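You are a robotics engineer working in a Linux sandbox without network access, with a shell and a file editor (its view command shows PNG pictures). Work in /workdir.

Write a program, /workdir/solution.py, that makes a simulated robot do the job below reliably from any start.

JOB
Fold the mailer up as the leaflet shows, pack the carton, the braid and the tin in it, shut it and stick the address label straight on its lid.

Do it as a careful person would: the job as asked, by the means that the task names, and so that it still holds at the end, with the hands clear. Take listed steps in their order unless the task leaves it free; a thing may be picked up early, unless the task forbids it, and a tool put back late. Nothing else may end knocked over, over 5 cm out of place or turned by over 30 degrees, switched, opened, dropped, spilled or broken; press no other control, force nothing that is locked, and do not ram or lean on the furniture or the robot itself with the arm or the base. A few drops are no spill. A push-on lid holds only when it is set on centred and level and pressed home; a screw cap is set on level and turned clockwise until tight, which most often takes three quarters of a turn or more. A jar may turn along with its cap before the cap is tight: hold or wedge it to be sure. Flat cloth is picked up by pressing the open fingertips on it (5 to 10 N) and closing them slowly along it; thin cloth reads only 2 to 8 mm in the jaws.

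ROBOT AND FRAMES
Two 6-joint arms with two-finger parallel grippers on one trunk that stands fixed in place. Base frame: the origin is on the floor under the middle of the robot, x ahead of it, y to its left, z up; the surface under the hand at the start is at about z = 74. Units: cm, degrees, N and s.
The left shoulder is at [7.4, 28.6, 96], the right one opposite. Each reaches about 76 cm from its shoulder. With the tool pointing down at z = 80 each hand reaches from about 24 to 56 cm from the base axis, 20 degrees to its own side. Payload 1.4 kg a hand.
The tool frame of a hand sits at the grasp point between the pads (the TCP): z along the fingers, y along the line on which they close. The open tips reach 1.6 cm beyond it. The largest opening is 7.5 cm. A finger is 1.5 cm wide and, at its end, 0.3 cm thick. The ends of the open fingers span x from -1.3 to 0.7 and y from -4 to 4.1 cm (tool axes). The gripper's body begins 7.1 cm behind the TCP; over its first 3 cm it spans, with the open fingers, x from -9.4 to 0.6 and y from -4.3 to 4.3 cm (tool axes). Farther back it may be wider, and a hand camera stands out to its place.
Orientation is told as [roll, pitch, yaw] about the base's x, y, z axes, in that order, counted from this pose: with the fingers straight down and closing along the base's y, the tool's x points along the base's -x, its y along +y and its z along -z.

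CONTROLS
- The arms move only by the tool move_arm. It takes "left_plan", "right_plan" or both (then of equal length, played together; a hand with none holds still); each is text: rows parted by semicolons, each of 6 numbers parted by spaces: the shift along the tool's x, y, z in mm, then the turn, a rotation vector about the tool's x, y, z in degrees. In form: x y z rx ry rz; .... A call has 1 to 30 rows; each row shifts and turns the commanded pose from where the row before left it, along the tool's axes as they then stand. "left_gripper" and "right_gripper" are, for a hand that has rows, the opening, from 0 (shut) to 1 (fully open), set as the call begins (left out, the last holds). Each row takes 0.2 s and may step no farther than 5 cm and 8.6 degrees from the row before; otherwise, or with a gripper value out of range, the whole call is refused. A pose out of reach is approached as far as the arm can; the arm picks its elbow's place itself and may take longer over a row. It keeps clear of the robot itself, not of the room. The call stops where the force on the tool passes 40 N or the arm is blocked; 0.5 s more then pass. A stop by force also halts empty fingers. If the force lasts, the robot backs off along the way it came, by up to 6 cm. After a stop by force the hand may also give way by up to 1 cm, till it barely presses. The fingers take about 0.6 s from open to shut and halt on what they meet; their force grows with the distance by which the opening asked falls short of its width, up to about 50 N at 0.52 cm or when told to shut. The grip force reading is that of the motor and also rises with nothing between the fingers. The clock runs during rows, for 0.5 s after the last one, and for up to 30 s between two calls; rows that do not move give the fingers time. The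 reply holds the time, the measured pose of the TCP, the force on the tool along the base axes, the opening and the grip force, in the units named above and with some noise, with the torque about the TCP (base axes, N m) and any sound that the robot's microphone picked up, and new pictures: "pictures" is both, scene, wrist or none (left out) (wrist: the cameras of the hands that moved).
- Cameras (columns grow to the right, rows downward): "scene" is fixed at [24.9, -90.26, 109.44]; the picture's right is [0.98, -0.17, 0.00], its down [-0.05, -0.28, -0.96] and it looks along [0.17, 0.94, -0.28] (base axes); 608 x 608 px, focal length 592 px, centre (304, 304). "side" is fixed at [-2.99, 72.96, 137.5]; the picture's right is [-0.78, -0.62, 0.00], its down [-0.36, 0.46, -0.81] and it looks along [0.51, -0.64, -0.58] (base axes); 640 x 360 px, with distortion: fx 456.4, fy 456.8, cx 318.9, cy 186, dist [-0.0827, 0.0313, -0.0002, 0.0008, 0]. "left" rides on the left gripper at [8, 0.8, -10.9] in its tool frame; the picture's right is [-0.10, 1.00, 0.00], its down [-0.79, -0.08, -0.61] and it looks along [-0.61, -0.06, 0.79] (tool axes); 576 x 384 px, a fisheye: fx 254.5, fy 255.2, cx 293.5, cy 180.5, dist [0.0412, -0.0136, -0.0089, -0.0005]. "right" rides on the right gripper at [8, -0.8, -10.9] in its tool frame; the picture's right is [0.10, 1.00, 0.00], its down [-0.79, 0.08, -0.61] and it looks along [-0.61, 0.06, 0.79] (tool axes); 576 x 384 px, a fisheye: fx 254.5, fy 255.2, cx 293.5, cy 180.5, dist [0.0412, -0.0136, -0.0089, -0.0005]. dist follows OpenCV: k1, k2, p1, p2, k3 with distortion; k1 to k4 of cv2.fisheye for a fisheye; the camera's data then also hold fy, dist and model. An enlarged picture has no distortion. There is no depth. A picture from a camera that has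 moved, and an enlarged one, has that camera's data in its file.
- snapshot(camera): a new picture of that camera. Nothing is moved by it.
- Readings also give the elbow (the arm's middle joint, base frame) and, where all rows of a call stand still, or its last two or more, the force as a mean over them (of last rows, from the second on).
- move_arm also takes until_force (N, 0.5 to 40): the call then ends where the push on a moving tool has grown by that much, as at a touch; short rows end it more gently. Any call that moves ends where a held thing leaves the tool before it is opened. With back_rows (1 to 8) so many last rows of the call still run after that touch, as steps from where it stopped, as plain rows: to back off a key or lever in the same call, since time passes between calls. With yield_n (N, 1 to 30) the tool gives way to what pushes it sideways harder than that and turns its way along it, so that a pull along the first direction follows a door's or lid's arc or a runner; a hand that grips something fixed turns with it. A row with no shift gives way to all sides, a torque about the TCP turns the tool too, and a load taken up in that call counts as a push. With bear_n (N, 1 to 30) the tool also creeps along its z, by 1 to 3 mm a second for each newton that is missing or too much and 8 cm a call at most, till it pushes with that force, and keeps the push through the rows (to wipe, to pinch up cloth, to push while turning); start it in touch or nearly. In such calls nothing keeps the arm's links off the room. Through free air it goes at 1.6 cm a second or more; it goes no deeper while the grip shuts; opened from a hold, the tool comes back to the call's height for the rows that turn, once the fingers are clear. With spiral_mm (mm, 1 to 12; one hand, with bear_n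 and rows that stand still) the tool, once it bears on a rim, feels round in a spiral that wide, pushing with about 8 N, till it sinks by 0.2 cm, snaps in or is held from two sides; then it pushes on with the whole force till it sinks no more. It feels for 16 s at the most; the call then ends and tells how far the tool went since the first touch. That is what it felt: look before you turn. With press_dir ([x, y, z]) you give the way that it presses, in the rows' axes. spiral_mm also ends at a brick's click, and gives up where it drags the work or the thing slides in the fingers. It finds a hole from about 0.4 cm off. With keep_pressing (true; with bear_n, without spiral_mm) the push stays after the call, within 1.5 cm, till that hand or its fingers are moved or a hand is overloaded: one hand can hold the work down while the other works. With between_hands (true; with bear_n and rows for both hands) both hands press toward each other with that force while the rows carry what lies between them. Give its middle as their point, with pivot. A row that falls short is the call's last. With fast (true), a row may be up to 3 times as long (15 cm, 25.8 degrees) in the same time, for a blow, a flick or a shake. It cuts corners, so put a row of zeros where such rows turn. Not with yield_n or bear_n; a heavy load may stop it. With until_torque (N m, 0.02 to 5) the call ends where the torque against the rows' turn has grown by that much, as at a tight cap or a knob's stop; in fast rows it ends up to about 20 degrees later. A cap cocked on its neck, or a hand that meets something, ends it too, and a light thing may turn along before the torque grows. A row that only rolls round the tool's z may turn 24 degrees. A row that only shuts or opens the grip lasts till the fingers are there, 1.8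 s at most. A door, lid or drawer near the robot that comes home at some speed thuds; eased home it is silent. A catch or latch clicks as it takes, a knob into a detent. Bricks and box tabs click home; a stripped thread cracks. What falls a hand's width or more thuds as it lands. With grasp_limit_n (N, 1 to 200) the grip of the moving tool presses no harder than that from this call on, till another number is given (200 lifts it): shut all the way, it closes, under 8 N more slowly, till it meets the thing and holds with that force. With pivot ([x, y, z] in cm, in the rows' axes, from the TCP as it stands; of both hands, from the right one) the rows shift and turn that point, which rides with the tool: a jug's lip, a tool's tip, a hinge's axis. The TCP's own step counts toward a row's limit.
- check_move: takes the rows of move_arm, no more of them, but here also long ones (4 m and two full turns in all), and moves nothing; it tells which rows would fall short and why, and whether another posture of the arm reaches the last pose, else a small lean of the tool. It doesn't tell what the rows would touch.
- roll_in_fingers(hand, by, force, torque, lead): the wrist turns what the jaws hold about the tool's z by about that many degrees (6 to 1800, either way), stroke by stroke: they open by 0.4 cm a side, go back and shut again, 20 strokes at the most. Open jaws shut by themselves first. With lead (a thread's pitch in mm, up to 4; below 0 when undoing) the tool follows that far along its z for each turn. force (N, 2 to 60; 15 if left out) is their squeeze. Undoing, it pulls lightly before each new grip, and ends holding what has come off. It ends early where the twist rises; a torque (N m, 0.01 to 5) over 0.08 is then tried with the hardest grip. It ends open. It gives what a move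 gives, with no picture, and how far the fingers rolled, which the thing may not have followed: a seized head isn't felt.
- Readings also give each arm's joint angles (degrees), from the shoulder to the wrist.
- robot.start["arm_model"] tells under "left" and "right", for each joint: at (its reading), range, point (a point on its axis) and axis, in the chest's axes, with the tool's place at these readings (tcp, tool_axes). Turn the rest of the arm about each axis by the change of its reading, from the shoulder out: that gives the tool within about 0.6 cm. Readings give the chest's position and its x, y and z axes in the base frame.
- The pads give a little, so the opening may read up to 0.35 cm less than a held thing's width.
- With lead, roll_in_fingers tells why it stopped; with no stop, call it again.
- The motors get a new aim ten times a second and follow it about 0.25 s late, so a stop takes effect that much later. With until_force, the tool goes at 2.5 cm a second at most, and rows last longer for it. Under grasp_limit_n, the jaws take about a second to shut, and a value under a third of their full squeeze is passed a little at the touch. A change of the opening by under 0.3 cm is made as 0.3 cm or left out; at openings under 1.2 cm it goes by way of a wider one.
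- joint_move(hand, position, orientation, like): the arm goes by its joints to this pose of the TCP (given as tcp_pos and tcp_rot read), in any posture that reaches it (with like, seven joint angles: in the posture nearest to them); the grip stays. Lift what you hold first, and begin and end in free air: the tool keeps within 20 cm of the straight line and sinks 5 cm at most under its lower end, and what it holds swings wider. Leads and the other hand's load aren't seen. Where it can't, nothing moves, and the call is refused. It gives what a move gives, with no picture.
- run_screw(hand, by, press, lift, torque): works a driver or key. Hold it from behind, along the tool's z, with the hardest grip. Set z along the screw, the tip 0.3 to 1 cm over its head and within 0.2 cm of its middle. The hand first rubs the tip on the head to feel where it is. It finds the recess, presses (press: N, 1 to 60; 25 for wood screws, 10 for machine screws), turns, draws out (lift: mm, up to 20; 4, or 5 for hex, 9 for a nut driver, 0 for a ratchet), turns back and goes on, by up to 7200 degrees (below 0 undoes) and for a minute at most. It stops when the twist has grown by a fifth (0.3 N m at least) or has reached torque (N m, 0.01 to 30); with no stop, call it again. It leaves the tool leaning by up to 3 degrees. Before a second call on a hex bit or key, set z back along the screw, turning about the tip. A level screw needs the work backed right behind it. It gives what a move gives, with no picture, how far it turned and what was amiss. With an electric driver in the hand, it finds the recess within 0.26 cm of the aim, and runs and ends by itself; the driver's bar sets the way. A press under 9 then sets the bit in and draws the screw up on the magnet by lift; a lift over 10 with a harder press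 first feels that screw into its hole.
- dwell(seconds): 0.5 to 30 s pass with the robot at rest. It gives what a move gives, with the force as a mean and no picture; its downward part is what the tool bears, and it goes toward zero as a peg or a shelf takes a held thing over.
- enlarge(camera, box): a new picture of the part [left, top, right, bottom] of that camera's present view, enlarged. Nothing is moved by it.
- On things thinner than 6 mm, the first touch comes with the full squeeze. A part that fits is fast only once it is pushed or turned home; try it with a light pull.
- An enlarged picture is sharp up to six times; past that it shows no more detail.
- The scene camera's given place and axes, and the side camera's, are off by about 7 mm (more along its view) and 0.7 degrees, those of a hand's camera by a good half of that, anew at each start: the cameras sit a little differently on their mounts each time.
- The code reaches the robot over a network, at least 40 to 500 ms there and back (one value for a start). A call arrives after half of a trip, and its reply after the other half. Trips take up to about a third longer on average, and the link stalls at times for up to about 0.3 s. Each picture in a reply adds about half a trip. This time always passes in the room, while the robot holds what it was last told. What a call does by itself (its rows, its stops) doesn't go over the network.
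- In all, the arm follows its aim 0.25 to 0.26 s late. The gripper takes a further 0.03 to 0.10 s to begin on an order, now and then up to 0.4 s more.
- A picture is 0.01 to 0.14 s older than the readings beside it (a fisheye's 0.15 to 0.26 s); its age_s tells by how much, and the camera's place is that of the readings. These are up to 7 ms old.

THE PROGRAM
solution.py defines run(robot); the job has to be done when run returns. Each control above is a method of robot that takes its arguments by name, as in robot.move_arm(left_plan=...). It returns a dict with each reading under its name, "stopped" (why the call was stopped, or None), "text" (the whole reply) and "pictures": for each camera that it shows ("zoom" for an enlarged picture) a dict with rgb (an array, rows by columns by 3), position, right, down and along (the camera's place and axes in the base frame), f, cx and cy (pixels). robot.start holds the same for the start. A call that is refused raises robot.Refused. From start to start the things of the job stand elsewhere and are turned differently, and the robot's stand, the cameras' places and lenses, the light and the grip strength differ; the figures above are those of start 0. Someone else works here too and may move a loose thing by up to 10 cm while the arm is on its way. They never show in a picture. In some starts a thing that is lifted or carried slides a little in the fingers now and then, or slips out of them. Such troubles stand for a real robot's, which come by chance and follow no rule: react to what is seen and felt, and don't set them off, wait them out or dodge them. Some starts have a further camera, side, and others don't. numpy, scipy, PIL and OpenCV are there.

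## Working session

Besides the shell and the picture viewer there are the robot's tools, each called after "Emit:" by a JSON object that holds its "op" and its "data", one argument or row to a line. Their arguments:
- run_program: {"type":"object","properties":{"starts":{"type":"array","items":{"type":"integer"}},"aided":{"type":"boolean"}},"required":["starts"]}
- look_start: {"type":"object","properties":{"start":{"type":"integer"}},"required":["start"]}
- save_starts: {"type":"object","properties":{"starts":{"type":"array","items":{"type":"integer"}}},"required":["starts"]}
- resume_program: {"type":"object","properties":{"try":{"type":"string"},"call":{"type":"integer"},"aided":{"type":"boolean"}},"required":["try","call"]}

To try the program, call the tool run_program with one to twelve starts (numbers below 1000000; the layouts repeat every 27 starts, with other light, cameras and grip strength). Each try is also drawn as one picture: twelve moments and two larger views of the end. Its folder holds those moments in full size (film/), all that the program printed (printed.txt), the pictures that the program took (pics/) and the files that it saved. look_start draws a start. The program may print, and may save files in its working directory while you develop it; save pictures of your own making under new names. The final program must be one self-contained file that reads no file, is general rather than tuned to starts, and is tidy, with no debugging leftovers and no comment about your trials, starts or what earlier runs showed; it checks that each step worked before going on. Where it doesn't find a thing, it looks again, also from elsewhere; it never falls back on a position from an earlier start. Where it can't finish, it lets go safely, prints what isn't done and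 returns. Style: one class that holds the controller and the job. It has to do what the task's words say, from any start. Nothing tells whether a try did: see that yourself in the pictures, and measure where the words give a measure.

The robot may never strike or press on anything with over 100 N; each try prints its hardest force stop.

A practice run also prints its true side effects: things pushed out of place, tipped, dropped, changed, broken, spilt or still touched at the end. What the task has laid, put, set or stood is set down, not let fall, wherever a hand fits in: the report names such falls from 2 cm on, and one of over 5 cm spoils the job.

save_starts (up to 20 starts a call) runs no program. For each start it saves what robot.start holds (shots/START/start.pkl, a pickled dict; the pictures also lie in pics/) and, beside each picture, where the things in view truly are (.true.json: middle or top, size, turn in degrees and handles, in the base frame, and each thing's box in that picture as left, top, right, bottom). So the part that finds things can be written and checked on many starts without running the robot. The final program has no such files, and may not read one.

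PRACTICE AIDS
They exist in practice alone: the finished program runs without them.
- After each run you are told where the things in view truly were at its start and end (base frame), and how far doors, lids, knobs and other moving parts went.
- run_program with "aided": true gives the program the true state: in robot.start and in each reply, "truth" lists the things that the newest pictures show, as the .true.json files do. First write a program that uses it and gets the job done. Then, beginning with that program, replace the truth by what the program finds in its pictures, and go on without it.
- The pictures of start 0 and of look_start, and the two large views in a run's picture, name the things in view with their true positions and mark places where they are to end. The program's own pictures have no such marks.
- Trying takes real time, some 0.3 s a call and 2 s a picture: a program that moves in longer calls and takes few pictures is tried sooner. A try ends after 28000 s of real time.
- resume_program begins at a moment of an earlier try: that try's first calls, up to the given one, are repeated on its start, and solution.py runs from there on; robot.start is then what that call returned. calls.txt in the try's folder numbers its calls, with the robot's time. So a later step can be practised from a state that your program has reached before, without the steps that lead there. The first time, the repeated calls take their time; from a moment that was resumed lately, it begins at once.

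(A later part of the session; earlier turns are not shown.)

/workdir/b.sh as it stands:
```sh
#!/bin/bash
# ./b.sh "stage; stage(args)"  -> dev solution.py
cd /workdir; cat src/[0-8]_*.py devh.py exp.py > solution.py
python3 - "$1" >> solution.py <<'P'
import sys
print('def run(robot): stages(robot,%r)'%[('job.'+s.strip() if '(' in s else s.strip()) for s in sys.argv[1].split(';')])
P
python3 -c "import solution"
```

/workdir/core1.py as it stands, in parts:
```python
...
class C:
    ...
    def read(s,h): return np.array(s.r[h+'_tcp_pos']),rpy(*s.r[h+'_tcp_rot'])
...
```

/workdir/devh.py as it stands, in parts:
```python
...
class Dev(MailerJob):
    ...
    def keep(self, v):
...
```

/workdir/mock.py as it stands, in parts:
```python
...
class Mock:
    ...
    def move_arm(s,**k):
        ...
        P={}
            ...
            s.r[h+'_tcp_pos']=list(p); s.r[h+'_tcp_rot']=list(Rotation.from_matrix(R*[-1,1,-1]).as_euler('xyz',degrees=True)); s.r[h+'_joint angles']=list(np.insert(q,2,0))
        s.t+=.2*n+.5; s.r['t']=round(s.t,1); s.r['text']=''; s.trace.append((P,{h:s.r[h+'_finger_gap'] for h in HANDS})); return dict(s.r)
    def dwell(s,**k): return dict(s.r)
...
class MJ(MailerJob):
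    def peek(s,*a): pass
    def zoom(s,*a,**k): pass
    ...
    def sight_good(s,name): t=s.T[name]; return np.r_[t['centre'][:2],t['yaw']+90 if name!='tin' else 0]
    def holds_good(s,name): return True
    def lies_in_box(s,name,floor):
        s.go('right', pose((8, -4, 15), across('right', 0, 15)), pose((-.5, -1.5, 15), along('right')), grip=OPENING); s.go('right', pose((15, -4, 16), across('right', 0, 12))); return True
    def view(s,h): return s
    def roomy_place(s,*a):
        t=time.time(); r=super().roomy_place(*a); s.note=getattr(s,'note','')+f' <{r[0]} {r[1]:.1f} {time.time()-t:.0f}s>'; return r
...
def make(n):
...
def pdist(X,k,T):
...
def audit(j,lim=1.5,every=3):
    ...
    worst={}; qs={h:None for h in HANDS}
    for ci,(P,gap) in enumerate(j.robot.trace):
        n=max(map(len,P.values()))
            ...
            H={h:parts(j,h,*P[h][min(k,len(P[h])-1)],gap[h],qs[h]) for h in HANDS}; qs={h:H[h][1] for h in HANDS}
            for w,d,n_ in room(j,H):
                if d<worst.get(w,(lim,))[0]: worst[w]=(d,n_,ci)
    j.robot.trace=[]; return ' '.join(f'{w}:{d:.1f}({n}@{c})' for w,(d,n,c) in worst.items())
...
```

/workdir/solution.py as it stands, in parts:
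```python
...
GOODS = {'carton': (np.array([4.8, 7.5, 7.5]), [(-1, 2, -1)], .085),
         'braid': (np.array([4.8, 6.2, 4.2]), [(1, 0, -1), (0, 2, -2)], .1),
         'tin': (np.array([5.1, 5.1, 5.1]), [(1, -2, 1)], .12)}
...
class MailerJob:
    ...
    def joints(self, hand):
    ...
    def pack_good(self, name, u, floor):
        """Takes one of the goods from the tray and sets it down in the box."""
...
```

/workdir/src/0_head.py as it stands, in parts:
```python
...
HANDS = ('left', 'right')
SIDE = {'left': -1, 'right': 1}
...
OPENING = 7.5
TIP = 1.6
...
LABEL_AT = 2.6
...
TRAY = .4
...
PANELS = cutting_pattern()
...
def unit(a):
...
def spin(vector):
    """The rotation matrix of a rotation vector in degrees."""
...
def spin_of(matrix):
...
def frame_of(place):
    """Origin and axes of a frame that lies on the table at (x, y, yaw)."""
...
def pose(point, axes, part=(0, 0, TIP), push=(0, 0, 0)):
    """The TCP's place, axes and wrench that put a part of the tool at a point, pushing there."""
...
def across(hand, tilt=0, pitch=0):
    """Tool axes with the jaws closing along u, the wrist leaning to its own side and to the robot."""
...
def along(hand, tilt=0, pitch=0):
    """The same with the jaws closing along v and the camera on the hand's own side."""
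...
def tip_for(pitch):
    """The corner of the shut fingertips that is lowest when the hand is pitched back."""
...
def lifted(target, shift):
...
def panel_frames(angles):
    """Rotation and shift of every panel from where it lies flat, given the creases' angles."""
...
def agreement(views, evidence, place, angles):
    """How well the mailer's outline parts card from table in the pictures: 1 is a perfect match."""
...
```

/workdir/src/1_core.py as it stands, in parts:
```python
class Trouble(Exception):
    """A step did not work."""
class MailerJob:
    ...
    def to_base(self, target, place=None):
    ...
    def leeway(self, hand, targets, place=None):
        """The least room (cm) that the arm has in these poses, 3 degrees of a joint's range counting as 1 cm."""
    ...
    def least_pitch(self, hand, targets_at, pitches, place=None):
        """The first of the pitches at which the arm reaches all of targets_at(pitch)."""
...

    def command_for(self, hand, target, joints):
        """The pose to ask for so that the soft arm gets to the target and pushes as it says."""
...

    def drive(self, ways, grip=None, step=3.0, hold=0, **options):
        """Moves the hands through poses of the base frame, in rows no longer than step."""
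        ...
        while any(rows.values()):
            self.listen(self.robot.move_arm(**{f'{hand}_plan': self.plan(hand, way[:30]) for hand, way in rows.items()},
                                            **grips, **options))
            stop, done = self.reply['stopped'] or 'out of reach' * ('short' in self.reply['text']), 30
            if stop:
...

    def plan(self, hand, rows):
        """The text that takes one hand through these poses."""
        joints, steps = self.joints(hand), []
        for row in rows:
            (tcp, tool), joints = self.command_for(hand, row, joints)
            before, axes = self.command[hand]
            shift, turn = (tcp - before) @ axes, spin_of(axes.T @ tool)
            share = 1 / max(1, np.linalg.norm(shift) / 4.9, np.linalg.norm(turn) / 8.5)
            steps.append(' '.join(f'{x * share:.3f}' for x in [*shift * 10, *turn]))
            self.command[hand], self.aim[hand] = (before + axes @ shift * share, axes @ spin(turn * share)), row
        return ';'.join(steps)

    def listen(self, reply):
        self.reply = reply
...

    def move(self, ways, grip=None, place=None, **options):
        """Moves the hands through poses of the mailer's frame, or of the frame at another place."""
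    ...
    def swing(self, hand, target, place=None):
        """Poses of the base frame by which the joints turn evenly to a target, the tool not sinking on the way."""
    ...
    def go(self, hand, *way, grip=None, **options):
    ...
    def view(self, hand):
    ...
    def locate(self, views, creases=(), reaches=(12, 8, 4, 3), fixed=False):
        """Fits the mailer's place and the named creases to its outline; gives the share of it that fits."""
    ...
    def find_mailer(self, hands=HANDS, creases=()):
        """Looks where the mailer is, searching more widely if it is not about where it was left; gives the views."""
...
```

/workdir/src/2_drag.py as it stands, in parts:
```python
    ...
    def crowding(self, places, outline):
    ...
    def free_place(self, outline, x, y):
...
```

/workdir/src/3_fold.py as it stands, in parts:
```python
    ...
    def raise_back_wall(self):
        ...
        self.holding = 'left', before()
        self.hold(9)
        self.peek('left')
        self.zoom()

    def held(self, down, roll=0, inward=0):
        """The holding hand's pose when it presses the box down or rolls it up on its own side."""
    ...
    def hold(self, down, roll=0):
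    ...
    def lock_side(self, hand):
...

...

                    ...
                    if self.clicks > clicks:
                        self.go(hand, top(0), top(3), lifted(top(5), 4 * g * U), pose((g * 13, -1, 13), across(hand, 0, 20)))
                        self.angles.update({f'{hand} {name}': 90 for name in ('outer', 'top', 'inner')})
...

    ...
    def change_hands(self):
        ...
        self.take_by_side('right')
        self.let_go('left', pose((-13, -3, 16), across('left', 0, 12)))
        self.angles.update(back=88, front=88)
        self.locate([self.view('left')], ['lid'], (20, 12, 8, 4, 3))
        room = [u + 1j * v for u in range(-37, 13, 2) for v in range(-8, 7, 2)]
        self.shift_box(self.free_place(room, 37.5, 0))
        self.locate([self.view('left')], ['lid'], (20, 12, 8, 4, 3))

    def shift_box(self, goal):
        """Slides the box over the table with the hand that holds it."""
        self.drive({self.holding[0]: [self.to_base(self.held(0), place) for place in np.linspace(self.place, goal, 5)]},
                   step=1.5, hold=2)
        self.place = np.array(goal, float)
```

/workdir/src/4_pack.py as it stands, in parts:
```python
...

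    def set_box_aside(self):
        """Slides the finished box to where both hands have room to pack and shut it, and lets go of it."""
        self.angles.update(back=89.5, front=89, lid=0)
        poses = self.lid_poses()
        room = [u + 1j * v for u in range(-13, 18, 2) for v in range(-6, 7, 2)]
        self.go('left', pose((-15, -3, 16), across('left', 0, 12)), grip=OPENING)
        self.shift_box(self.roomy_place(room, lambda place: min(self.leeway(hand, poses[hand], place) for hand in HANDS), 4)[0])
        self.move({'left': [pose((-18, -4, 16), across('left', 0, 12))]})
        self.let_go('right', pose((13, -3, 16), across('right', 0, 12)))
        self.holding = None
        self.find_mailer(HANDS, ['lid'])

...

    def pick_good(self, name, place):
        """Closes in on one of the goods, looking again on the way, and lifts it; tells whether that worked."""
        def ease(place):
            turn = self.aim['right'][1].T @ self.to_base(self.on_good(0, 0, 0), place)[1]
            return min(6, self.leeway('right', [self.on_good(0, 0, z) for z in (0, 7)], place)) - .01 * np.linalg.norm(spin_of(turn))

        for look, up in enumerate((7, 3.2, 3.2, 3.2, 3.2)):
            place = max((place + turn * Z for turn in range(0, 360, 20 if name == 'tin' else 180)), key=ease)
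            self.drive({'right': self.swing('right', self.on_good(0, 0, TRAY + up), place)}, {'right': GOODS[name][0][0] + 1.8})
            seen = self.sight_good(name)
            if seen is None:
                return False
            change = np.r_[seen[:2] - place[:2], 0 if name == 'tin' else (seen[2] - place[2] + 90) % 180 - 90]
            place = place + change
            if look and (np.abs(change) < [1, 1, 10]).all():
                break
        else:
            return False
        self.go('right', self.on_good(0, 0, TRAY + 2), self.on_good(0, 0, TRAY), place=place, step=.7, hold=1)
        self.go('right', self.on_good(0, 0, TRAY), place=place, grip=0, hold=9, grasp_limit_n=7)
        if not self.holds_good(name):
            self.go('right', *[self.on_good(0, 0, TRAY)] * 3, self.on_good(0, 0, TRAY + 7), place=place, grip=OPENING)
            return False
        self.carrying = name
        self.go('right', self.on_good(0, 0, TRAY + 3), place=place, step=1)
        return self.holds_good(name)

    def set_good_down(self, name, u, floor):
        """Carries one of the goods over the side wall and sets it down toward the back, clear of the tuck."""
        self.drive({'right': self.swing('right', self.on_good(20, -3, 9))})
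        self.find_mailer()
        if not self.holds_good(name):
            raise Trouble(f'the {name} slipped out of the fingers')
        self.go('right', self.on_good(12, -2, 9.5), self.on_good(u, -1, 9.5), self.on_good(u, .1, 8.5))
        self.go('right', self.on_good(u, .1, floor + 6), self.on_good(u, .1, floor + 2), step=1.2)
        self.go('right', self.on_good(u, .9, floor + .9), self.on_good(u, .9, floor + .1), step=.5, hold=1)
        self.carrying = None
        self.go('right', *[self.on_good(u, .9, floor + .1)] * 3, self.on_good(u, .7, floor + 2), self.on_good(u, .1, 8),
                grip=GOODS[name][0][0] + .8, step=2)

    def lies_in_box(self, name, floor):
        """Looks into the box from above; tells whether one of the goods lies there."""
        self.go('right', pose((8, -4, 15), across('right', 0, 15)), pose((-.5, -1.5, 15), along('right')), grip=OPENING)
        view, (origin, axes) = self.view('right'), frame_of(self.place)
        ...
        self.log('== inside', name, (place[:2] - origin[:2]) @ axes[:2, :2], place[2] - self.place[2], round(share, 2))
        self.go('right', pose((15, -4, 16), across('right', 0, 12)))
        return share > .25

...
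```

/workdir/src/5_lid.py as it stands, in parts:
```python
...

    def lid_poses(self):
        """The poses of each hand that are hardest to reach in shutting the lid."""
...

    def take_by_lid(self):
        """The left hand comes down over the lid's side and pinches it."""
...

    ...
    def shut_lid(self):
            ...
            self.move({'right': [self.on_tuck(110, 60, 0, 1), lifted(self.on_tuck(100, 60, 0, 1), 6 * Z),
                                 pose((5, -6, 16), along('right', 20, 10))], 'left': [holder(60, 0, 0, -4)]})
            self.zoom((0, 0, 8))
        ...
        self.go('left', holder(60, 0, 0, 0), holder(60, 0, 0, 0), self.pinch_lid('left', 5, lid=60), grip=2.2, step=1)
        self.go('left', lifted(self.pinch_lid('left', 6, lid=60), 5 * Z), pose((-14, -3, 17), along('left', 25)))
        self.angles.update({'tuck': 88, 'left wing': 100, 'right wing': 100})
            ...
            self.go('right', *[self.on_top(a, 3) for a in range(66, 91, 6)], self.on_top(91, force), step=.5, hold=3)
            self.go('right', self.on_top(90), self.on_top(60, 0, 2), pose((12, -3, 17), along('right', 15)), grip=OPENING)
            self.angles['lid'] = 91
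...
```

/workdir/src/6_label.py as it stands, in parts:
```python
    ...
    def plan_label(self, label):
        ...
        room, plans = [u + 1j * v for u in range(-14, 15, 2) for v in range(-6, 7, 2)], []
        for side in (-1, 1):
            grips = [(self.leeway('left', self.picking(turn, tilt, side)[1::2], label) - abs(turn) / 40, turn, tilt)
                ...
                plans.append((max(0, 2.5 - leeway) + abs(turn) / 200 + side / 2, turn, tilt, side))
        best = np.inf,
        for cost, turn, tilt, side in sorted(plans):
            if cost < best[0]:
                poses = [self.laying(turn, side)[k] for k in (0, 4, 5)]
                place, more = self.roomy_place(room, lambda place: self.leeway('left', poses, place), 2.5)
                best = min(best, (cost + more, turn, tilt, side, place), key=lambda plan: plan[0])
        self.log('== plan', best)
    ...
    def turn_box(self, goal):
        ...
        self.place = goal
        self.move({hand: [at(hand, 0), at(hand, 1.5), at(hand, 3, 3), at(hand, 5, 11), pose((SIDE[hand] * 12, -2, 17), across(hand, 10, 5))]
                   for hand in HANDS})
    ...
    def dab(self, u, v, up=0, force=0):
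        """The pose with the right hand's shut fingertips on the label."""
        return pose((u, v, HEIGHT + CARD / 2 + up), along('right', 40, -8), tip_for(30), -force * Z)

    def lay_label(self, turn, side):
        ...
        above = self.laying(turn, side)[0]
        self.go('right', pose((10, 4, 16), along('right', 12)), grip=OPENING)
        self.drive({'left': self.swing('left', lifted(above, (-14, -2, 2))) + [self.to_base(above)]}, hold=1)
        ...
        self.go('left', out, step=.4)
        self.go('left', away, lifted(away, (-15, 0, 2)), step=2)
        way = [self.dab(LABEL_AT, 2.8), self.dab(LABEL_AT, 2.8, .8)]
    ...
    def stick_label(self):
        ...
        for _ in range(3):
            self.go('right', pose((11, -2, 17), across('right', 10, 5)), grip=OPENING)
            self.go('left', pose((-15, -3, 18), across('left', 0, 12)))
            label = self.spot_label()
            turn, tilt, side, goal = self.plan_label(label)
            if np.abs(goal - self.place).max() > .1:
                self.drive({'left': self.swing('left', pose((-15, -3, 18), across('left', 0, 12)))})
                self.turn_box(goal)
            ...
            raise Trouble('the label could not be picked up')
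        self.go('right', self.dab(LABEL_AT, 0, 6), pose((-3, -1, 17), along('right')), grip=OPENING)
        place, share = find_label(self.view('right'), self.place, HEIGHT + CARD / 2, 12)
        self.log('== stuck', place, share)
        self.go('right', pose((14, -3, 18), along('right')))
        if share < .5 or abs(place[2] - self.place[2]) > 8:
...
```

```bash
cd /workdir; python3 - <<'E'
p='src/1_core.py'; s=open(p).read()
s=s.replace('''    def command_for(self, hand, target, joints):''','''    def hover(self, hand, point, axes, place=None):
        """A pose in the air that leans toward the hand's shoulder as far as it must to be reached."""
        origin, frame = frame_of(self.place if place is None else place)
        lean = unit(np.cross(Z, (self.arms[hand]['points'][0] - origin) @ frame - point))
        tilt = self.least_pitch(hand, lambda tilt: [pose(point, spin(lean * tilt) @ axes)], [*range(0, 61, 5), -10, -20], place)
        return pose(point, spin(lean * tilt) @ axes)

    def aside(self, hand, u=14, v=-3, z=16, place=None):
        """A pose beside the box from which the hand's camera sees it."""
        return self.hover(hand, (SIDE[hand] * u, v, z), across(hand, 0, 12), place)

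    def command_for(self, hand, target, joints):''')
open(p,'w').write(s)

p='src/3_fold.py'; s=open(p).read()
s=s.replace('''        self.let_go('left', pose((-13, -3, 16), across('left', 0, 12)))
        self.angles.update(back=88, front=88)
        self.locate([self.view('left')], ['lid'], (20, 12, 8, 4, 3))
        room = [u + 1j * v for u in range(-37, 13, 2) for v in range(-8, 7, 2)]
        self.shift_box(self.free_place(room, 37.5, 0))
        self.locate([self.view('left')], ['lid'], (20, 12, 8, 4, 3))

    def shift_box(self, goal):
        """Slides the box over the table with the hand that holds it."""
        self.drive({self.holding[0]: [self.to_base(self.held(0), place) for place in np.linspace(self.place, goal, 5)]},
                   step=1.5, hold=2)
        self.place = np.array(goal, float)
''','''        self.let_go('left', self.aside('left'))
        self.angles.update(back=88, front=88)
        self.find_mailer(['left'], ['lid'])
        room = [u + 1j * v for u in range(-37, 13, 2) for v in range(-8, 7, 2)]
        self.shift_box(self.free_place(room, 37.5, 0))
        self.find_mailer(['left'], ['lid'])

    def shift_box(self, goal):
        """Slides the box over the table with the right hand, which holds it; the left one keeps beside it."""
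        places = np.linspace(self.place, goal, 5)
        self.drive({'right': [self.to_base(self.held(0), place) for place in places],
                    'left': [self.to_base(self.aside('left', place=place), place) for place in places]}, step=1.5, hold=2)
        self.place = np.array(goal, float)
''')
s=s.replace("self.go(hand, top(0), top(3), lifted(top(5), 4 * g * U), pose((g * 13, -1, 13), across(hand, 0, 20)))","self.go(hand, top(0), top(3), lifted(top(5), 4 * g * U), pose((g * 13, -1.5, 13), across(hand, 0, 25)))")
s=s.replace('''        self.hold(9)
        self.peek('left')
        self.zoom()
''','''        self.hold(9)
        self.angles.update(back=87, lid=0)
        self.go('right', self.aside('right'))
        self.find_mailer(['right'], ['front', 'lid'])
''')
open(p,'w').write(s)

p='src/4_pack.py'; s=open(p).read()
s=s.replace("self.go('left', pose((-15, -3, 16), across('left', 0, 12)), grip=OPENING)","self.go('left', self.aside('left'), grip=OPENING)")
s=s.replace('''        self.move({'left': [pose((-18, -4, 16), across('left', 0, 12))]})
        self.let_go('right', pose((13, -3, 16), across('right', 0, 12)))
''','''        self.go('left', self.aside('left', 22, -5))
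        self.let_go('right', self.aside('right'))
''')
s=s.replace("self.go('right', pose((8, -4, 15), across('right', 0, 15)), pose((-.5, -1.5, 15), along('right')), grip=OPENING)","self.go('right', self.aside('right', 8, -4, 13), self.hover('right', (0, -2, 13), along('right')), grip=OPENING)")
s=s.replace("self.go('right', pose((15, -4, 16), across('right', 0, 12)))","self.go('right', self.aside('right'))")
open(p,'w').write(s)

p='src/5_lid.py'; s=open(p).read()
s=s.replace("pose((5, -6, 16), along('right', 20, 10))]","self.hover('right', (5, -6, 16), along('right', 20, 10))]")
s=s.replace("pose((-14, -3, 17), along('left', 25)))","self.hover('left', (-15, -3, 16), along('left', 25)))")
s=s.replace("pose((12, -3, 17), along('right', 15)), grip=OPENING)","self.hover('right', (12, -3, 16), along('right', 15)), grip=OPENING)")
open(p,'w').write(s)

p='src/6_label.py'; s=open(p).read()
s=s.replace("pose((SIDE[hand] * 12, -2, 17), across(hand, 10, 5))]","self.aside(hand)]")
s=s.replace("self.go('right', pose((10, 4, 16), along('right', 12)), grip=OPENING)","self.go('right', self.hover('right', (10, 4, 15), along('right', 12)), grip=OPENING)")
s=s.replace('''            self.go('right', pose((11, -2, 17), across('right', 10, 5)), grip=OPENING)
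            self.go('left', pose((-15, -3, 18), across('left', 0, 12)))
''','''            self.move({hand: [self.aside(hand)] for hand in HANDS}, {hand: OPENING for hand in HANDS})
''')
s=s.replace("self.drive({'left': self.swing('left', pose((-15, -3, 18), across('left', 0, 12)))})","self.drive({'left': self.swing('left', self.aside('left'))})")
s=s.replace("                self.go('right', pose((11, -2, 17), across('right', 10, 5)), grip=OPENING)\n","")
s=s.replace("self.go('right', self.dab(LABEL_AT, 0, 6), pose((-3, -1, 17), along('right')), grip=OPENING)","self.go('right', self.dab(LABEL_AT, 0, 6), self.hover('right', (-3, -1, 15), along('right')), grip=OPENING)")
s=s.replace("self.go('right', pose((14, -3, 18), along('right')))","self.go('right', self.hover('right', (14, -3, 17), along('right')))")
open(p,'w').write(s)

p='mock.py'; s=open(p).read()
s=s.replace("s.go('right', pose((8, -4, 15), across('right', 0, 15)), pose((-.5, -1.5, 15), along('right')), grip=OPENING); s.go('right', pose((15, -4, 16), across('right', 0, 12))); return True",
"s.go('right', s.aside('right', 8, -4, 13), s.hover('right', (0, -2, 13), along('right')), grip=OPENING); s.go('right', s.aside('right')); return True")
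s=s.replace("s.trace.append((P,{h:s.r[h+'_finger_gap'] for h in HANDS}))","s.trace.append((P,{h:s.r[h+'_finger_gap'] for h in HANDS},s.job.place.copy(),dict(s.job.angles),[f'{f.name}:{f.lineno}' for f in traceback.extract_stack() if f.filename=='<string>' and f.name not in('go','move','work','<module>','drive')][-1]))")
s=s.replace("for ci,(P,gap) in enumerate(j.robot.trace):","for (P,gap,place,A,ci) in j.robot.trace:")
s=s.replace("            for w,d,n_ in room(j,H):\n","""            rs=room(j,H)
            if A.get('left outer') and not any(x in ci for x in('shift_box','turn_box','shut_lid')):
                T=panel_frames(A); o,B=frame_of(place)
                for h in HANDS:
                    for n2,X in H[h][0].items():
                        X=(X-o)@B; X=X[(np.abs(X[:,0])<17)&(np.abs(X[:,1])<8)&(X[:,2]<27)]
                        if len(X) and not(n2 in('f1','f2') and any(x in ci for x in('lid','wing','label','let_go','set_box'))):
                            rs+=[('box',pdist(X,k2,T).min()+1,h[0]+n2+'-'+k2) for k2 in PANELS]
            for w,d,n_ in rs:
                if w=='tray' and n_ in('rf1','rf2') and 'pick_good' in ci: continue
""")
open(p,'w').write(s)
E
export OMP_NUM_THREADS=1 OPENBLAS_NUM_THREADS=1; ./b.sh "$(cat stages1.txt)"; Q=$(sed -e 's/look_around; //; s/; /; -/g; s/^/-/' stages0.txt); time python3 mock.py "$Q; set_box_aside; pack; crease_wings; shut_lid; stick_label" | sed -e 's/  */ /g; s/\[ /[/g; s/ \]/]/g; s/\. / /g; s/\.\]/]/g'
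```

```text
0 [37 3 -90] [pack] beam:0.4(rcam@set_good_down:1326) box:0.9(rf2-tuck@pack_good:1363) [stick_label] feeder:0.0(lf1@pick_label:1552) hands:1.3(f2-f1@stick_label:1602) <[37.5 -2 -100] 0.5 0s> L(-30, 45, 1)[37.5 -2 -104] 5s t=545
1 [37 0 -90] [pack] box:0.9(rf2-tuck@pack_good:1363) [stick_label] feeder:0.0(lf2@pick_label:1552) hands:-0.7(plate-f1@stick_label:1605) <[42 0 -92] 0.5 1s> L(15, 45, -1) 0s t=531
2 [37 10 -90] [pack] box:0.9(rf2-tuck@pack_good:1363) [stick_label] feeder:0.0(lf2@pick_label:1552) hands:-0.7(plate-f1@stick_label:1605) <[42 2 -92] 0.6 0s> L(15, 45, -1) 0s t=531
3 [37 1 -90] [pack] beam:0.4(rcam@set_good_down:1326) box:0.9(rf2-tuck@pack_good:1363) [stick_label] feeder:0.0(lf1@pick_label:1552) hands:1.1(f2-f1@stick_label:1602) <[37.5 -2 -100] 0.5 1s> L(-15, 45, 1)[39 -2 -108] 3s t=545
4 [37 0 -92.5] [pack] box:0.9(rf2-tuck@pack_good:1363) [stick_label] feeder:0.0(lf2@pick_label:1552) hands:0.3(f1-f1@stick_label:1602) <[42 0 -92] 0.6 2s> L(0, 45, -1) 0s t=534
5 [37 3 -90] [pack] beam:-1.0(rcam@set_good_down:1326) box:0.9(rf2-tuck@pack_good:1363) [stick_label] feeder:0.0(lf1@pick_label:1552) hands:1.2(f2-f1@stick_label:1602) <[36 -8 -104] 0.6 0s> L(-30, 45, 1)[37.5 -8 -108] 6s t=546
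6 [37 3.5 -90] [pack] box:0.9(rf2-tuck@pack_good:1363) [stick_label] feeder:0.0(lf2@pick_label:1552) hands:0.3(f1-f1@stick_label:1602) <[42 0 -92] 0.5 2s> L(0, 45, -1) 0s t=533
7 [37 1.5 -90] [pack] box:0.9(rf2-tuck@pack_good:1363) [stick_label] feeder:0.0(lf2@pick_label:1552) hands:-0.7(plate-f1@stick_label:1605) <[40.5 -6 -96] 0.6 1s> L(15, 45, -1) 0s t=533
8 [37 -4 -90] [pack] box:0.9(rf2-tuck@pack_good:1363) [shut_lid] joint:1.5(l3@shut_lid:1468) feeder:1.0(lcam@shut_lid:1468) [stick_label] feeder:0.0(lf2@pick_label:1552) hands:0.7(f1-f1@stick_label:1602) <[39 -4 -92] 3.0 4s> L(0, 45, -1) 0s t=533
9 [37 -1.5 -90] [pack] box:0.9(rf2-tuck@pack_good:1363) [shut_lid] feeder:0.1(lcam@shut_lid:1454) [stick_label] feeder:0.0(lf2@pick_label:1552) hands:0.5(f1-f1@stick_label:1602) <[37.5 4 -92] 2.8 4s> L(0, 45, -1) 0s t=530
10 [37 5.5 -92.5] [pack] beam:-0.8(rcam@set_good_down:1326) box:0.9(rf2-tuck@pack_good:1363) [stick_label] feeder:0.0(lf1@pick_label:1552) hands:1.2(f2-f1@stick_label:1602) <[36 0 -100] 0.5 0s> L(-15, 45, 1)[37.5 0 -108] 5s t=557
11 [37 -1 -90] [pack] beam:0.4(rcam@set_good_down:1326) box:0.9(rplate-tuck@pack_good:1363) [stick_label] feeder:0.1(lf2@pick_label:1552) hands:0.6(f1-f1@stick_label:1602) <[37.5 -4 -100] 1.0 4s> L(0, 45, -1) 0s t=533
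12 [37 0 -90] [pack] beam:0.5(rcam@set_good_down:1326) box:0.9(rf2-tuck@pack_good:1363) [stick_label] feeder:0.0(lf2@pick_label:1552) hands:0.6(f1-f1@stick_label:1602) <[37.5 -10 -100] 0.5 1s> L(0, 45, -1) 0s t=532
13 [37 0 -90] [pack] beam:0.5(rcam@set_good_down:1326) box:0.9(rf2-tuck@pack_good:1363) [stick_label] feeder:0.0(lf1@pick_label:1552) hands:1.1(f2-f1@stick_label:1602) <[37.5 -10 -100] 0.5 1s> L(-30, 45, 1)[39 -10 -108] 7s t=553
14 [38.5 1 -90] [pack] box:0.9(rf2-tuck@pack_good:1363) [stick_label] feeder:0.0(lf2@pick_label:1552) hands:0.3(f1-f1@stick_label:1602) <[42 0 -92] 0.5 1s> L(0, 45, -1) 0s t=527
15 [37 3 -90] [pack] a pose is out of the right hand's reach pack:1369 pack_good:1356 set_good_down:1330 go:735 move:722 drive:689 plan:708 command_for:663 <[42 0 -92] 0.5 1s> t=343
16 [37 -2.5 -90] [pack] box:0.9(rf2-tuck@pack_good:1363) [stick_label] feeder:0.0(lf2@pick_label:1552) hands:-0.8(plate-f1@stick_label:1605) <[37.5 -4 -96] 2.4 4s> L(15, 38, -1) 0s t=531
17 [37 -2 -90] [pack] box:0.9(rf2-tuck@pack_good:1363) [shut_lid] feeder:1.2(lcam@shut_lid:1468) [stick_label] feeder:0.0(lf2@pick_label:1552) hands:0.7(f1-f1@stick_label:1602) <[37.5 -2 -96] 2.8 4s> L(0, 45, -1) 0s t=535
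18 [37 9.5 -90] [pack] box:0.9(rf2-tuck@pack_good:1363) [stick_label] feeder:0.0(lf1@pick_label:1552) hands:1.4(f2-f1@stick_label:1602) <[39 2 -96] 0.5 0s> L(-15, 45, 1)[39 2 -104] 5s t=549
19 [37 0 -90] [pack] beam:0.4(rcam@set_good_down:1326) box:0.9(rf2-tuck@pack_good:1363) [stick_label] feeder:0.0(lf1@pick_label:1552) hands:1.1(f2-f1@stick_label:1602) <[37.5 -2 -100] 1.5 3s> L(-15, 45, 1)[39 -2 -108] 5s t=551
20 [37 0 -90] [pack] box:0.9(rf2-tuck@pack_good:1363) [stick_label] feeder:0.0(lf1@pick_label:1552) hands:1.3(f2-f1@stick_label:1602) <[42 0 -92] 0.5 1s> L(-15, 45, 1)[42 0 -104] 5s t=550
21 [36.2 7.5 -90] [pack] box:0.9(rplate-tuck@pack_good:1363) [stick_label] feeder:0.0(lf1@pick_label:1552) hands:1.3(f2-f1@stick_label:1602) <[42 0 -92] 0.6 1s> L(-15, 45, 1)[42 0 -104] 6s t=549
22 [37 -6.5 -90] [pack] box:0.9(rf2-tuck@pack_good:1363) [shut_lid] feeder:0.5(lcam@shut_lid:1454) joint:1.5(l3@shut_lid:1468) [stick_label] feeder:0.0(lf2@pick_label:1552) hands:0.7(f1-f1@stick_label:1602) <[39 -4 -92] 3.5 4s> L(0, 45, -1) 0s t=538
23 [37 7.5 -90] [pack] box:0.9(rf2-tuck@pack_good:1363) [stick_label] feeder:0.0(lf2@pick_label:1552) hands:0.6(f1-f1@stick_label:1602) <[39 2 -96] 0.5 1s> L(0, 45, -1) 0s t=535
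24 [37 2.5 -90] [pack] beam:-0.8(rcam@set_good_down:1326) box:0.9(rf2-tuck@pack_good:1363) [stick_label] feeder:0.0(lf2@pick_label:1552) hands:-0.8(plate-f1@stick_label:1605) <[36 0 -100] 0.5 2s> L(15, 38, -1) 0s t=529
25 [37 10 -90] [pack] box:0.9(rf2-tuck@pack_good:1363) [stick_label] feeder:0.0(lf2@pick_label:1552) hands:0.4(f1-f1@stick_label:1602) <[40.5 4 -92] 0.5 0s> L(0, 45, -1) 0s t=530
26 [37 0 -90] [pack] beam:0.5(rcam@set_good_down:1326) box:0.9(rf2-tuck@pack_good:1363) [stick_label] feeder:0.1(lf1@pick_label:1552) hands:1.1(f2-f1@stick_label:1602) <[37.5 -10 -100] 0.5 1s> L(-30, 45, 1)[39 -10 -108] 4s t=548
real	4m15.677s
user	7m41.231s
sys	0m1.427s
```

```bash
cd /workdir; export OMP_NUM_THREADS=1 OPENBLAS_NUM_THREADS=1; sed -n '1330p;1454p;1468p;1602p;1605p' solution.py | cut -c1-170; python3 - <<'E'
from mock import *
for n in (8,9,16,17,22,11,19,15):
    j=make(n); print(n,'tray',j.tray.round().astype(int).tolist(),'feeder',j.feeder.round().astype(int).tolist(),[(k,j.T[k]['centre'][:2],j.T[k]['yaw']) for k in GOODS if n==15])
E
```

```text
        self.go('right', self.on_good(12, -2, 9.5), self.on_good(u, -1, 9.5), self.on_good(u, .1, 8.5))
            self.move({'right': [self.on_tuck(110, 60, 0, 1), lifted(self.on_tuck(100, 60, 0, 1), 6 * Z),
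        self.go('left', holder(60, 0, 0, 0), holder(60, 0, 0, 0), self.pinch_lid('left', 5, lid=60), grip=2.2, step=1)
        self.go('right', self.dab(LABEL_AT, 0, 6), self.hover('right', (-3, -1, 15), along('right')), grip=OPENING)
        self.go('right', self.hover('right', (14, -3, 17), along('right')))
8 tray [[65, -51], [38, -50], [38, -35], [65, -36]] feeder [[56, 25], [45, 21], [40, 32], [51, 37]] []
9 tray [[27, -35], [54, -34], [54, -49], [27, -50]] feeder [[55, 24], [43, 24], [43, 36], [55, 36]] []
16 tray [[38, -35], [65, -32], [66, -47], [39, -50]] feeder [[54, 23], [44, 28], [49, 39], [60, 33]] []
17 tray [[58, -55], [37, -39], [45, -27], [67, -43]] feeder [[56, 30], [46, 23], [39, 33], [49, 40]] []
22 tray [[63, -59], [38, -49], [43, -35], [68, -45]] feeder [[56, 25], [46, 19], [40, 29], [50, 35]] []
11 tray [[57, -51], [30, -50], [31, -35], [58, -36]] feeder [[59, 26], [48, 24], [46, 36], [58, 38]] []
19 tray [[54, -56], [30, -43], [38, -30], [61, -43]] feeder [[54, 25], [44, 32], [51, 42], [60, 35]] []
15 tray [[37, -23], [63, -21], [64, -36], [37, -37]] feeder [[61, 40], [50, 38], [47, 49], [59, 52]] [('carton', [58.6, -28.9], 96.0), ('braid', [50.4, -29.3], 89.0), ('tin', [42.1, -29.8], 101.0)]
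```

```bash
cd /workdir; python3 - <<'E'
p='src/4_pack.py'; s=open(p).read()
a=s.index("    def roomy_place"); b=s.index("    def set_box_aside")
s=s[:a]+'''    def roomy_place(self, outline, poses, enough):
        """The place near the present one that keeps an outline clear and leaves enough leeway in the poses, and its cost."""
        places = np.stack(np.meshgrid(np.arange(36, 47, 1.5), np.arange(-14, 13, 2), np.arange(-112, -83, 4)), -1).reshape(-1, 3)
        places = np.r_[[self.place], places]
        costs = 2 * self.crowding(places, outline) + np.abs(places - self.place) @ [.03, .03, .015] + .3
        costs[0] -= .3
        best, poses = (np.inf, None), list(poses)
        for k in np.argsort(costs):
            lack = 0
            for n, (hand, target) in enumerate(poses):
                if costs[k] + lack >= best[0]:
                    poses.insert(0, poses.pop(max(0, n - 1)))
                    break
                lack = max(lack, enough - self.leeway(hand, [target], places[k]))
            best = min(best, (costs[k] + lack, k), key=lambda choice: choice[0])
        return places[best[1]], best[0]

'''+s[b:]
s=s.replace('''        poses = self.lid_poses()
''','')
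s=s.replace("self.shift_box(self.roomy_place(room, lambda place: min(self.leeway(hand, poses[hand], place) for hand in HANDS), 4)[0])","self.shift_box(self.roomy_place(room, self.hard_poses(), 4)[0])")
s=s.replace("self.go('right', self.aside('right', 8, -4, 13), self.hover('right', (0, -2, 13), along('right')), grip=OPENING)\n",
"looking = [self.hover('right', point, along('right')) for point in ((10, -7, 13), (0, -2, 13))]\n        self.go('right', self.aside('right', 10, -7, 13), *looking, grip=OPENING)\n")
s=s.replace('''        self.go('right', self.aside('right'))
        return share > .25''','''        self.go('right', looking[0], self.aside('right', 15, -6))
        return share > .25''')
open(p,'w').write(s)
p='src/5_lid.py'; s=open(p).read()
a=s.index("    def lid_poses"); b=s.index("    def take_by_lid")
s=s[:a]+'''    def hard_poses(self):
        """The poses that are hardest to reach in packing the box and shutting it, each with its hand."""
        left = [self.pinch_lid('left', out, lid=lid) for out, lid in ((0, 0), (0, 60), (5, 60))]
        right = [self.on_tuck(0, off=3), self.on_tuck(70), self.on_tuck(115, 60), self.on_good(3, 0, 2), self.on_good(-3, 0, 9)]
        return ([(hand, self.by_wing(hand, -25, 0, up)) for hand in HANDS for up in (0, 4.3)]
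                + [('left', target) for target in left] + [('right', target) for target in right])

'''+s[b:]
open(p,'w').write(s)
p='src/6_label.py'; s=open(p).read()
s=s.replace('''                poses = [self.laying(turn, side)[k] for k in (0, 4, 5)]
                place, more = self.roomy_place(room, lambda place: self.leeway('left', poses, place), 2.5)
''','''                place, more = self.roomy_place(room, [('left', self.laying(turn, side)[k]) for k in (0, 4, 5)], 2.5)
''')
s=s.replace("self.go('left', away, lifted(away, (-15, 0, 2)), step=2)","self.go('left', away, step=2)\n        self.drive({'left': self.swing('left', self.aside('left', 23))})")
open(p,'w').write(s)
p='mock.py'; s=open(p).read()
s=s.replace("s.go('right', s.aside('right', 8, -4, 13), s.hover('right', (0, -2, 13), along('right')), grip=OPENING); s.go('right', s.aside('right')); return True",
"L=[s.hover('right',p,along('right')) for p in ((10,-7,13),(0,-2,13))]; s.go('right', s.aside('right', 10, -7, 13), *L, grip=OPENING); s.go('right',L[0], s.aside('right',15,-6)); return True")
s=s.replace("if w=='tray' and n_ in('rf1','rf2') and 'pick_good' in ci: continue","if w=='tray' and n_ in('rf1','rf2') and 'pick_good' in ci or w=='feeder' and n_ in('lf1','lf2') and 'pick_label' in ci: continue")
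open(p,'w').write(s)
E
cat > mk.sh <<'E'
#!/bin/bash
# mock of the stages after folding
cd /workdir; export OMP_NUM_THREADS=1 OPENBLAS_NUM_THREADS=1; ./b.sh "$(cat stages1.txt)"; Q=$(sed -e 's/look_around; //; s/; /; -/g; s/^/-/' stages0.txt)
python3 mock.py "$Q; ${2:-set_box_aside; pack; crease_wings; shut_lid; stick_label}" "$1" | sed -e 's/  */ /g; s/\[ /[/g; s/ \]/]/g; s/\. / /g; s/\.\]/]/g'
E
chmod +x mk.sh; time ./mk.sh "[2,3,5,8,9,15,16,22]"
```

```text
2 [37 10 -90] [pack] box:1.1(rf1-left inner@set_good_down:1338) [stick_label] hands:-0.7(plate-f1@lay_label:1569) <[42 2 -92] 0.6 0s> L(15, 45, -1) 0s t=538
3 [37 1 -90] [pack] beam:0.4(rcam@set_good_down:1330) box:1.1(rf1-left inner@set_good_down:1338) <[37.5 -2 -100] 0.5 1s> L(-15, 45, 1)[39 -2 -108] 4s t=553
5 [37 3 -90] [pack] beam:-1.0(rcam@set_good_down:1330) box:1.0(rf1-left inner@set_good_down:1338) <[36 -8 -104] 0.6 0s> L(-30, 45, 1)[37.5 -8 -108] 12s t=555
8 [37 -4 -90] [pack] box:1.0(rf1-left inner@set_good_down:1338) beam:0.5(rcam@set_good_down:1330) [stick_label] hands:1.3(plate-f1@lay_label:1569) <[37.5 -10 -100] 0.9 3s> L(0, 45, -1) 0s t=542
9 [37 -1.5 -90] [pack] beam:0.5(rcam@set_good_down:1330) box:1.0(rf1-left inner@set_good_down:1338) [stick_label] hands:1.3(plate-f1@lay_label:1569) <[37.5 -8 -100] 0.8 3s> L(0, 45, -1) 0s t=537
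15 [37 3 -90] [pack] a pose is out of the right hand's reach pack:1373 pack_good:1368 lies_in_box:40 go:735 move:722 drive:689 plan:708 command_for:663 <[42 0 -92] 0.5 1s> t=324
16 [37 -2.5 -90] [pack] beam:0.4(rcam@set_good_down:1330) box:1.1(rf1-left inner@set_good_down:1338) [stick_label] hands:-0.6(plate-f1@lay_label:1569) <[37.5 -6 -100] 0.8 3s> L(15, 38, -1) 0s t=541
22 [37 -6.5 -90] [pack] box:0.9(rcam-right wing@set_good_down:1330) beam:0.5(rcam@set_good_down:1330) [stick_label] hands:1.3(plate-f1@lay_label:1569) <[37.5 -12 -100] 1.0 4s> L(0, 45, -1) 0s t=548
real	1m15.568s
user	2m17.448s
sys	0m0.783s
```

```bash
cd /workdir; export OMP_NUM_THREADS=1 OPENBLAS_NUM_THREADS=1; sed -n '1569p' solution.py | cut -c1-170; python3 - <<'E'
from mock import *
j=make(15); j.place=np.array([42,0,-92.]); j.angles={f'{h} {n}':90 for h in HANDS for n in('outer','top','inner','front ear','back ear')}; j.angles.update(back=89.5,front=89,lid=0)
d=j.drive
def drive(ways,*a,**k):
    try: d(ways,*a,**k)
    finally: print(traceback.extract_stack()[-2].name, j.aim['right'][0], j.joints('right').round())
j.drive=drive
try: j.pack_good('carton',-2.9,.3)
except Trouble as e: print(e)
E
```

```text
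        self.drive({'left': self.swing('left', lifted(above, (-14, -2, 2))) + [self.to_base(above)]}, hold=1)
search_good [ 47.26 -29.3   94.59] [ 1. 38. 59. 76. 90.  0.]
pick_good [ 58.53 -27.5   84.84] [ 1. 38. 59. 76. 90.  0.]
pack_good [ 58.53 -27.5   85.  ] [ 1. 38. 58. 77. 90.  0.]
move [40.    0.07 88.6 ] [ -87.   36.   14.   88.   12. -118.]
move [ 35.15 -14.77  91.57] [-27.  38.   5.  88.  88. -99.]
```

```bash
cd /workdir; export OMP_NUM_THREADS=1 OPENBLAS_NUM_THREADS=1; python3 - <<'E'
from mock import *
for n in range(27):
    j=make(n); j.feeder=None; o=f'{n}'
    for k in ('carton','braid'):
        t=j.T.get(k)
        if t is None: continue
        pl=np.r_[t['centre'][:2],t['yaw']+90]
        L=[[j.leeway('right',[j.on_good(0,0,z)],pl+turn*Z) for z in (0.4,3.6,7.4,9.5)] for turn in (0,180)]
        if max(min(l) for l in L)<2.5: o+=f' {k} {pl} {np.array(L).round(1).tolist()}'
    if len(o)>3: print(o)
E
```

```text
1 carton [ 58.6 -35.9 183. ] [[6.7, 5.5, 2.5, -0.6], [-2.3, -4.6, -6.8, -7.8]]
15 carton [ 58.6 -28.9 186. ] [[5.1, 3.0, -0.4, -3.1], [-1.6, -4.0, -6.1, -6.3]]
16 carton [ 60.  -40.3 188. ] [[6.7, 7.6, 4.4, -0.1], [-4.9, -6.1, -4.9, -6.2]]
```

```bash
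cd /workdir; python3 - <<'E'
p='src/4_pack.py'; s=open(p).read()
a=s.index("    def pick_good"); b=s.index("    def lies_in_box")
s=s[:a]+'''    def pick_good(self, name, place):
        """Closes in on one of the goods, looking again on the way, and lifts it; tells whether that worked."""
        def ease(place):
            turn = self.aim['right'][1].T @ self.to_base(self.on_good(0, 0, 0), place)[1]
            return min(6, self.leeway('right', [self.on_good(0, 0, z) for z in (0, 4)], place)) - .01 * np.linalg.norm(spin_of(turn))

        def at(up):
            tcp, axes, _ = self.on_good(0, 0, TRAY + up)
            return self.hover('right', tcp + TIP * axes[:, 2], axes, place)

        for look, up in enumerate((7, 3.2, 3.2, 3.2, 3.2)):
            place = max((place + turn * Z for turn in range(0, 360, 20 if name == 'tin' else 180)), key=ease)
            self.drive({'right': self.swing('right', at(up), place)}, {'right': GOODS[name][0][0] + 1.8})
            seen = self.sight_good(name)
            if seen is None:
                return False
            change = np.r_[seen[:2] - place[:2], 0 if name == 'tin' else (seen[2] - place[2] + 90) % 180 - 90]
            place = place + change
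            if look and (np.abs(change) < [1, 1, 10]).all():
                break
        else:
            return False
        self.go('right', at(2), at(0), place=place, step=.7, hold=1)
        self.go('right', at(0), place=place, grip=0, hold=9, grasp_limit_n=7)
        if not self.holds_good(name):
            self.go('right', at(0), at(0), at(0), at(7), place=place, grip=OPENING)
            return False
        self.carrying = name
        self.go('right', at(1), at(2), at(4), at(9), place=place, step=2)
        return True

    def set_good_down(self, name, u, floor):
        """Carries one of the goods over the side wall and sets it down toward the back, clear of the tuck."""
        self.drive({'right': self.swing('right', self.on_good(22, 0, 10))})
        self.find_mailer()
        if not self.holds_good(name):
            raise Trouble(f'the {name} slipped out of the fingers')
        self.go('right', self.on_good(13, -1, 10), self.on_good(u, -1, 9.5), self.on_good(u, .1, 8.5))
        self.go('right', self.on_good(u, .1, floor + 6), self.on_good(u, .1, floor + 2), step=1.2)
        self.go('right', self.on_good(u, .9, floor + .9), self.on_good(u, .9, floor + .1), step=.5, hold=1)
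        self.carrying = None
        self.go('right', *[self.on_good(u, .9, floor + .1)] * 3, self.on_good(u, .7, floor + 2), self.on_good(u, .1, 8),
                self.on_good(u + 3, -1, 10), self.aside('right', 10, -7, 13), grip=GOODS[name][0][0] + .8, step=2)

'''+s[b:]
s=s.replace("        self.go('right', self.aside('right', 10, -7, 13), *looking, grip=OPENING)\n","        self.drive({'right': self.swing('right', self.aside('right', 10, -7, 13))})\n        self.go('right', *looking, grip=OPENING)\n")
s=s.replace("-2.9","-2.8")
open(p,'w').write(s)
p='src/6_label.py'; s=open(p).read()
s=s.replace("self.hover('right', (10, 4, 15), along('right', 12))","self.hover('right', (12.5, 6, 15), along('right', 15))")
open(p,'w').write(s)
p='src/1_core.py'; s=open(p).read()
old=s[s.index("            self.listen(self.robot.move_arm("):s.index("            stop, done =")]
s=s.replace(old,'''            plans = {hand: self.plan(hand, way[:30]) for hand, way in rows.items()}
            self.listen(self.robot.move_arm(**{f'{hand}_plan': plan[0] for hand, plan in plans.items()}, **grips, **options))
            for hand, plan in plans.items():
                self.command[hand], self.aim[hand] = plan[1], rows[hand][:30][-1]
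''')
a=s.index("    def plan(self"); b=s.index("    def listen")
s=s[:a]+'''    def plan(self, hand, rows):
        """The text that takes one hand through these poses, and the pose that it is then asked to keep."""
        joints, steps, (asked, axes) = self.joints(hand), [], self.command[hand]
        for row in rows:
            (tcp, tool), joints = self.command_for(hand, row, joints)
            shift, turn = (tcp - asked) @ axes, spin_of(axes.T @ tool)
            share = 1 / max(1, np.linalg.norm(shift) / 4.9, np.linalg.norm(turn) / 8.5)
            steps.append(' '.join(f'{x * share:.3f}' for x in [*shift * 10, *turn]))
            asked, axes = asked + axes @ shift * share, axes @ spin(turn * share)
        return ';'.join(steps), (asked, axes)

'''+s[b:]
open(p,'w').write(s)
p='mock.py'; s=open(p).read()
s=s.replace("s.go('right', s.aside('right', 10, -7, 13), *L, grip=OPENING)","s.drive({'right': s.swing('right', s.aside('right', 10, -7, 13))}); s.go('right', *L, grip=OPENING)")
open(p,'w').write(s)
E
./mk.sh "[1,2,5,15,16,22]"
```

```text
1 [37 0 -90] [pack] box:1.1(rf1-left inner@set_good_down:1343) [stick_label] hands:-0.2(plate-plate@lay_label:1582) <[42 0 -92] 0.5 1s> L(15, 45, -1) 0s t=546
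2 [37 10 -90] [pack] box:1.1(rf1-left inner@set_good_down:1343) [stick_label] hands:-0.2(plate-plate@lay_label:1582) <[42 2 -92] 0.6 0s> L(15, 45, -1) 0s t=545
5 [37 3 -90] [pack] beam:0.7(rcam@set_good_down:1335) box:1.1(rf1-left inner@set_good_down:1343) <[36 -8 -104] 0.6 0s> L(-30, 45, 1)[37.5 -8 -108] 12s t=561
15 [37 3 -90] [pack] box:1.1(rf1-left inner@set_good_down:1343) <[42 0 -92] 0.5 1s> L(0, 45, -1) 0s t=547
16 [37 -2.5 -90] [pack] box:1.1(rf1-left inner@set_good_down:1343) [stick_label] hands:-0.2(plate-plate@lay_label:1582) <[37.5 -6 -100] 0.8 2s> L(15, 38, -1) 0s t=547
22 [37 -6.5 -90] [pack] box:1.1(rf1-left inner@set_good_down:1343) <[37.5 -12 -100] 1.0 3s> L(0, 45, -1) 0s t=556
```

```bash
cd /workdir; python3 - <<'E'
p='src/6_label.py'; s=open(p).read()
a=s.index("        for side in (-1, 1):"); b=s.index("        best = np.inf,")
s=s[:a]+'''        for side, turn in ((-1, 0), (-1, 8), (-1, -15), (1, 0), (1, -15), (1, -30)):
            leeway, tilt = max((min(2.5, self.leeway('left', self.picking(turn, tilt, side)[1::2], label)), tilt) for tilt in (45, 38, 30))
            plans.append((2.5 - leeway + abs(turn) / 50 + side / 2, turn, tilt, side))
'''+s[b:]
s=s.replace("along('right', 40, -8), tip_for(30)","along('right', 40, -12), tip_for(30)")
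open(p,'w').write(s)
E
./mk.sh "[1,2,3,16]"
```

```text
1 [37 0 -90] [pack] box:1.1(rf1-left inner@set_good_down:1343) [stick_label] hands:0.7(plate-plate@lay_label:1579) <[42 0 -92] 0.5 1s> L(8, 30, -1) 0s t=546
2 [37 10 -90] [pack] box:1.1(rf1-left inner@set_good_down:1343) [stick_label] hands:0.7(plate-plate@lay_label:1579) <[42 2 -92] 0.6 0s> L(8, 45, -1) 0s t=545
3 [37 1 -90] [pack] box:1.1(rf1-left inner@set_good_down:1343) <[37.5 -2 -100] 0.5 1s> L(-15, 45, 1)[39 -2 -108] 4s t=560
16 [37 -2.5 -90] [pack] box:1.1(rf1-left inner@set_good_down:1343) [stick_label] hands:0.7(plate-plate@lay_label:1579) <[37.5 -6 -100] 0.8 2s> L(8, 30, -1) 0s t=547
```

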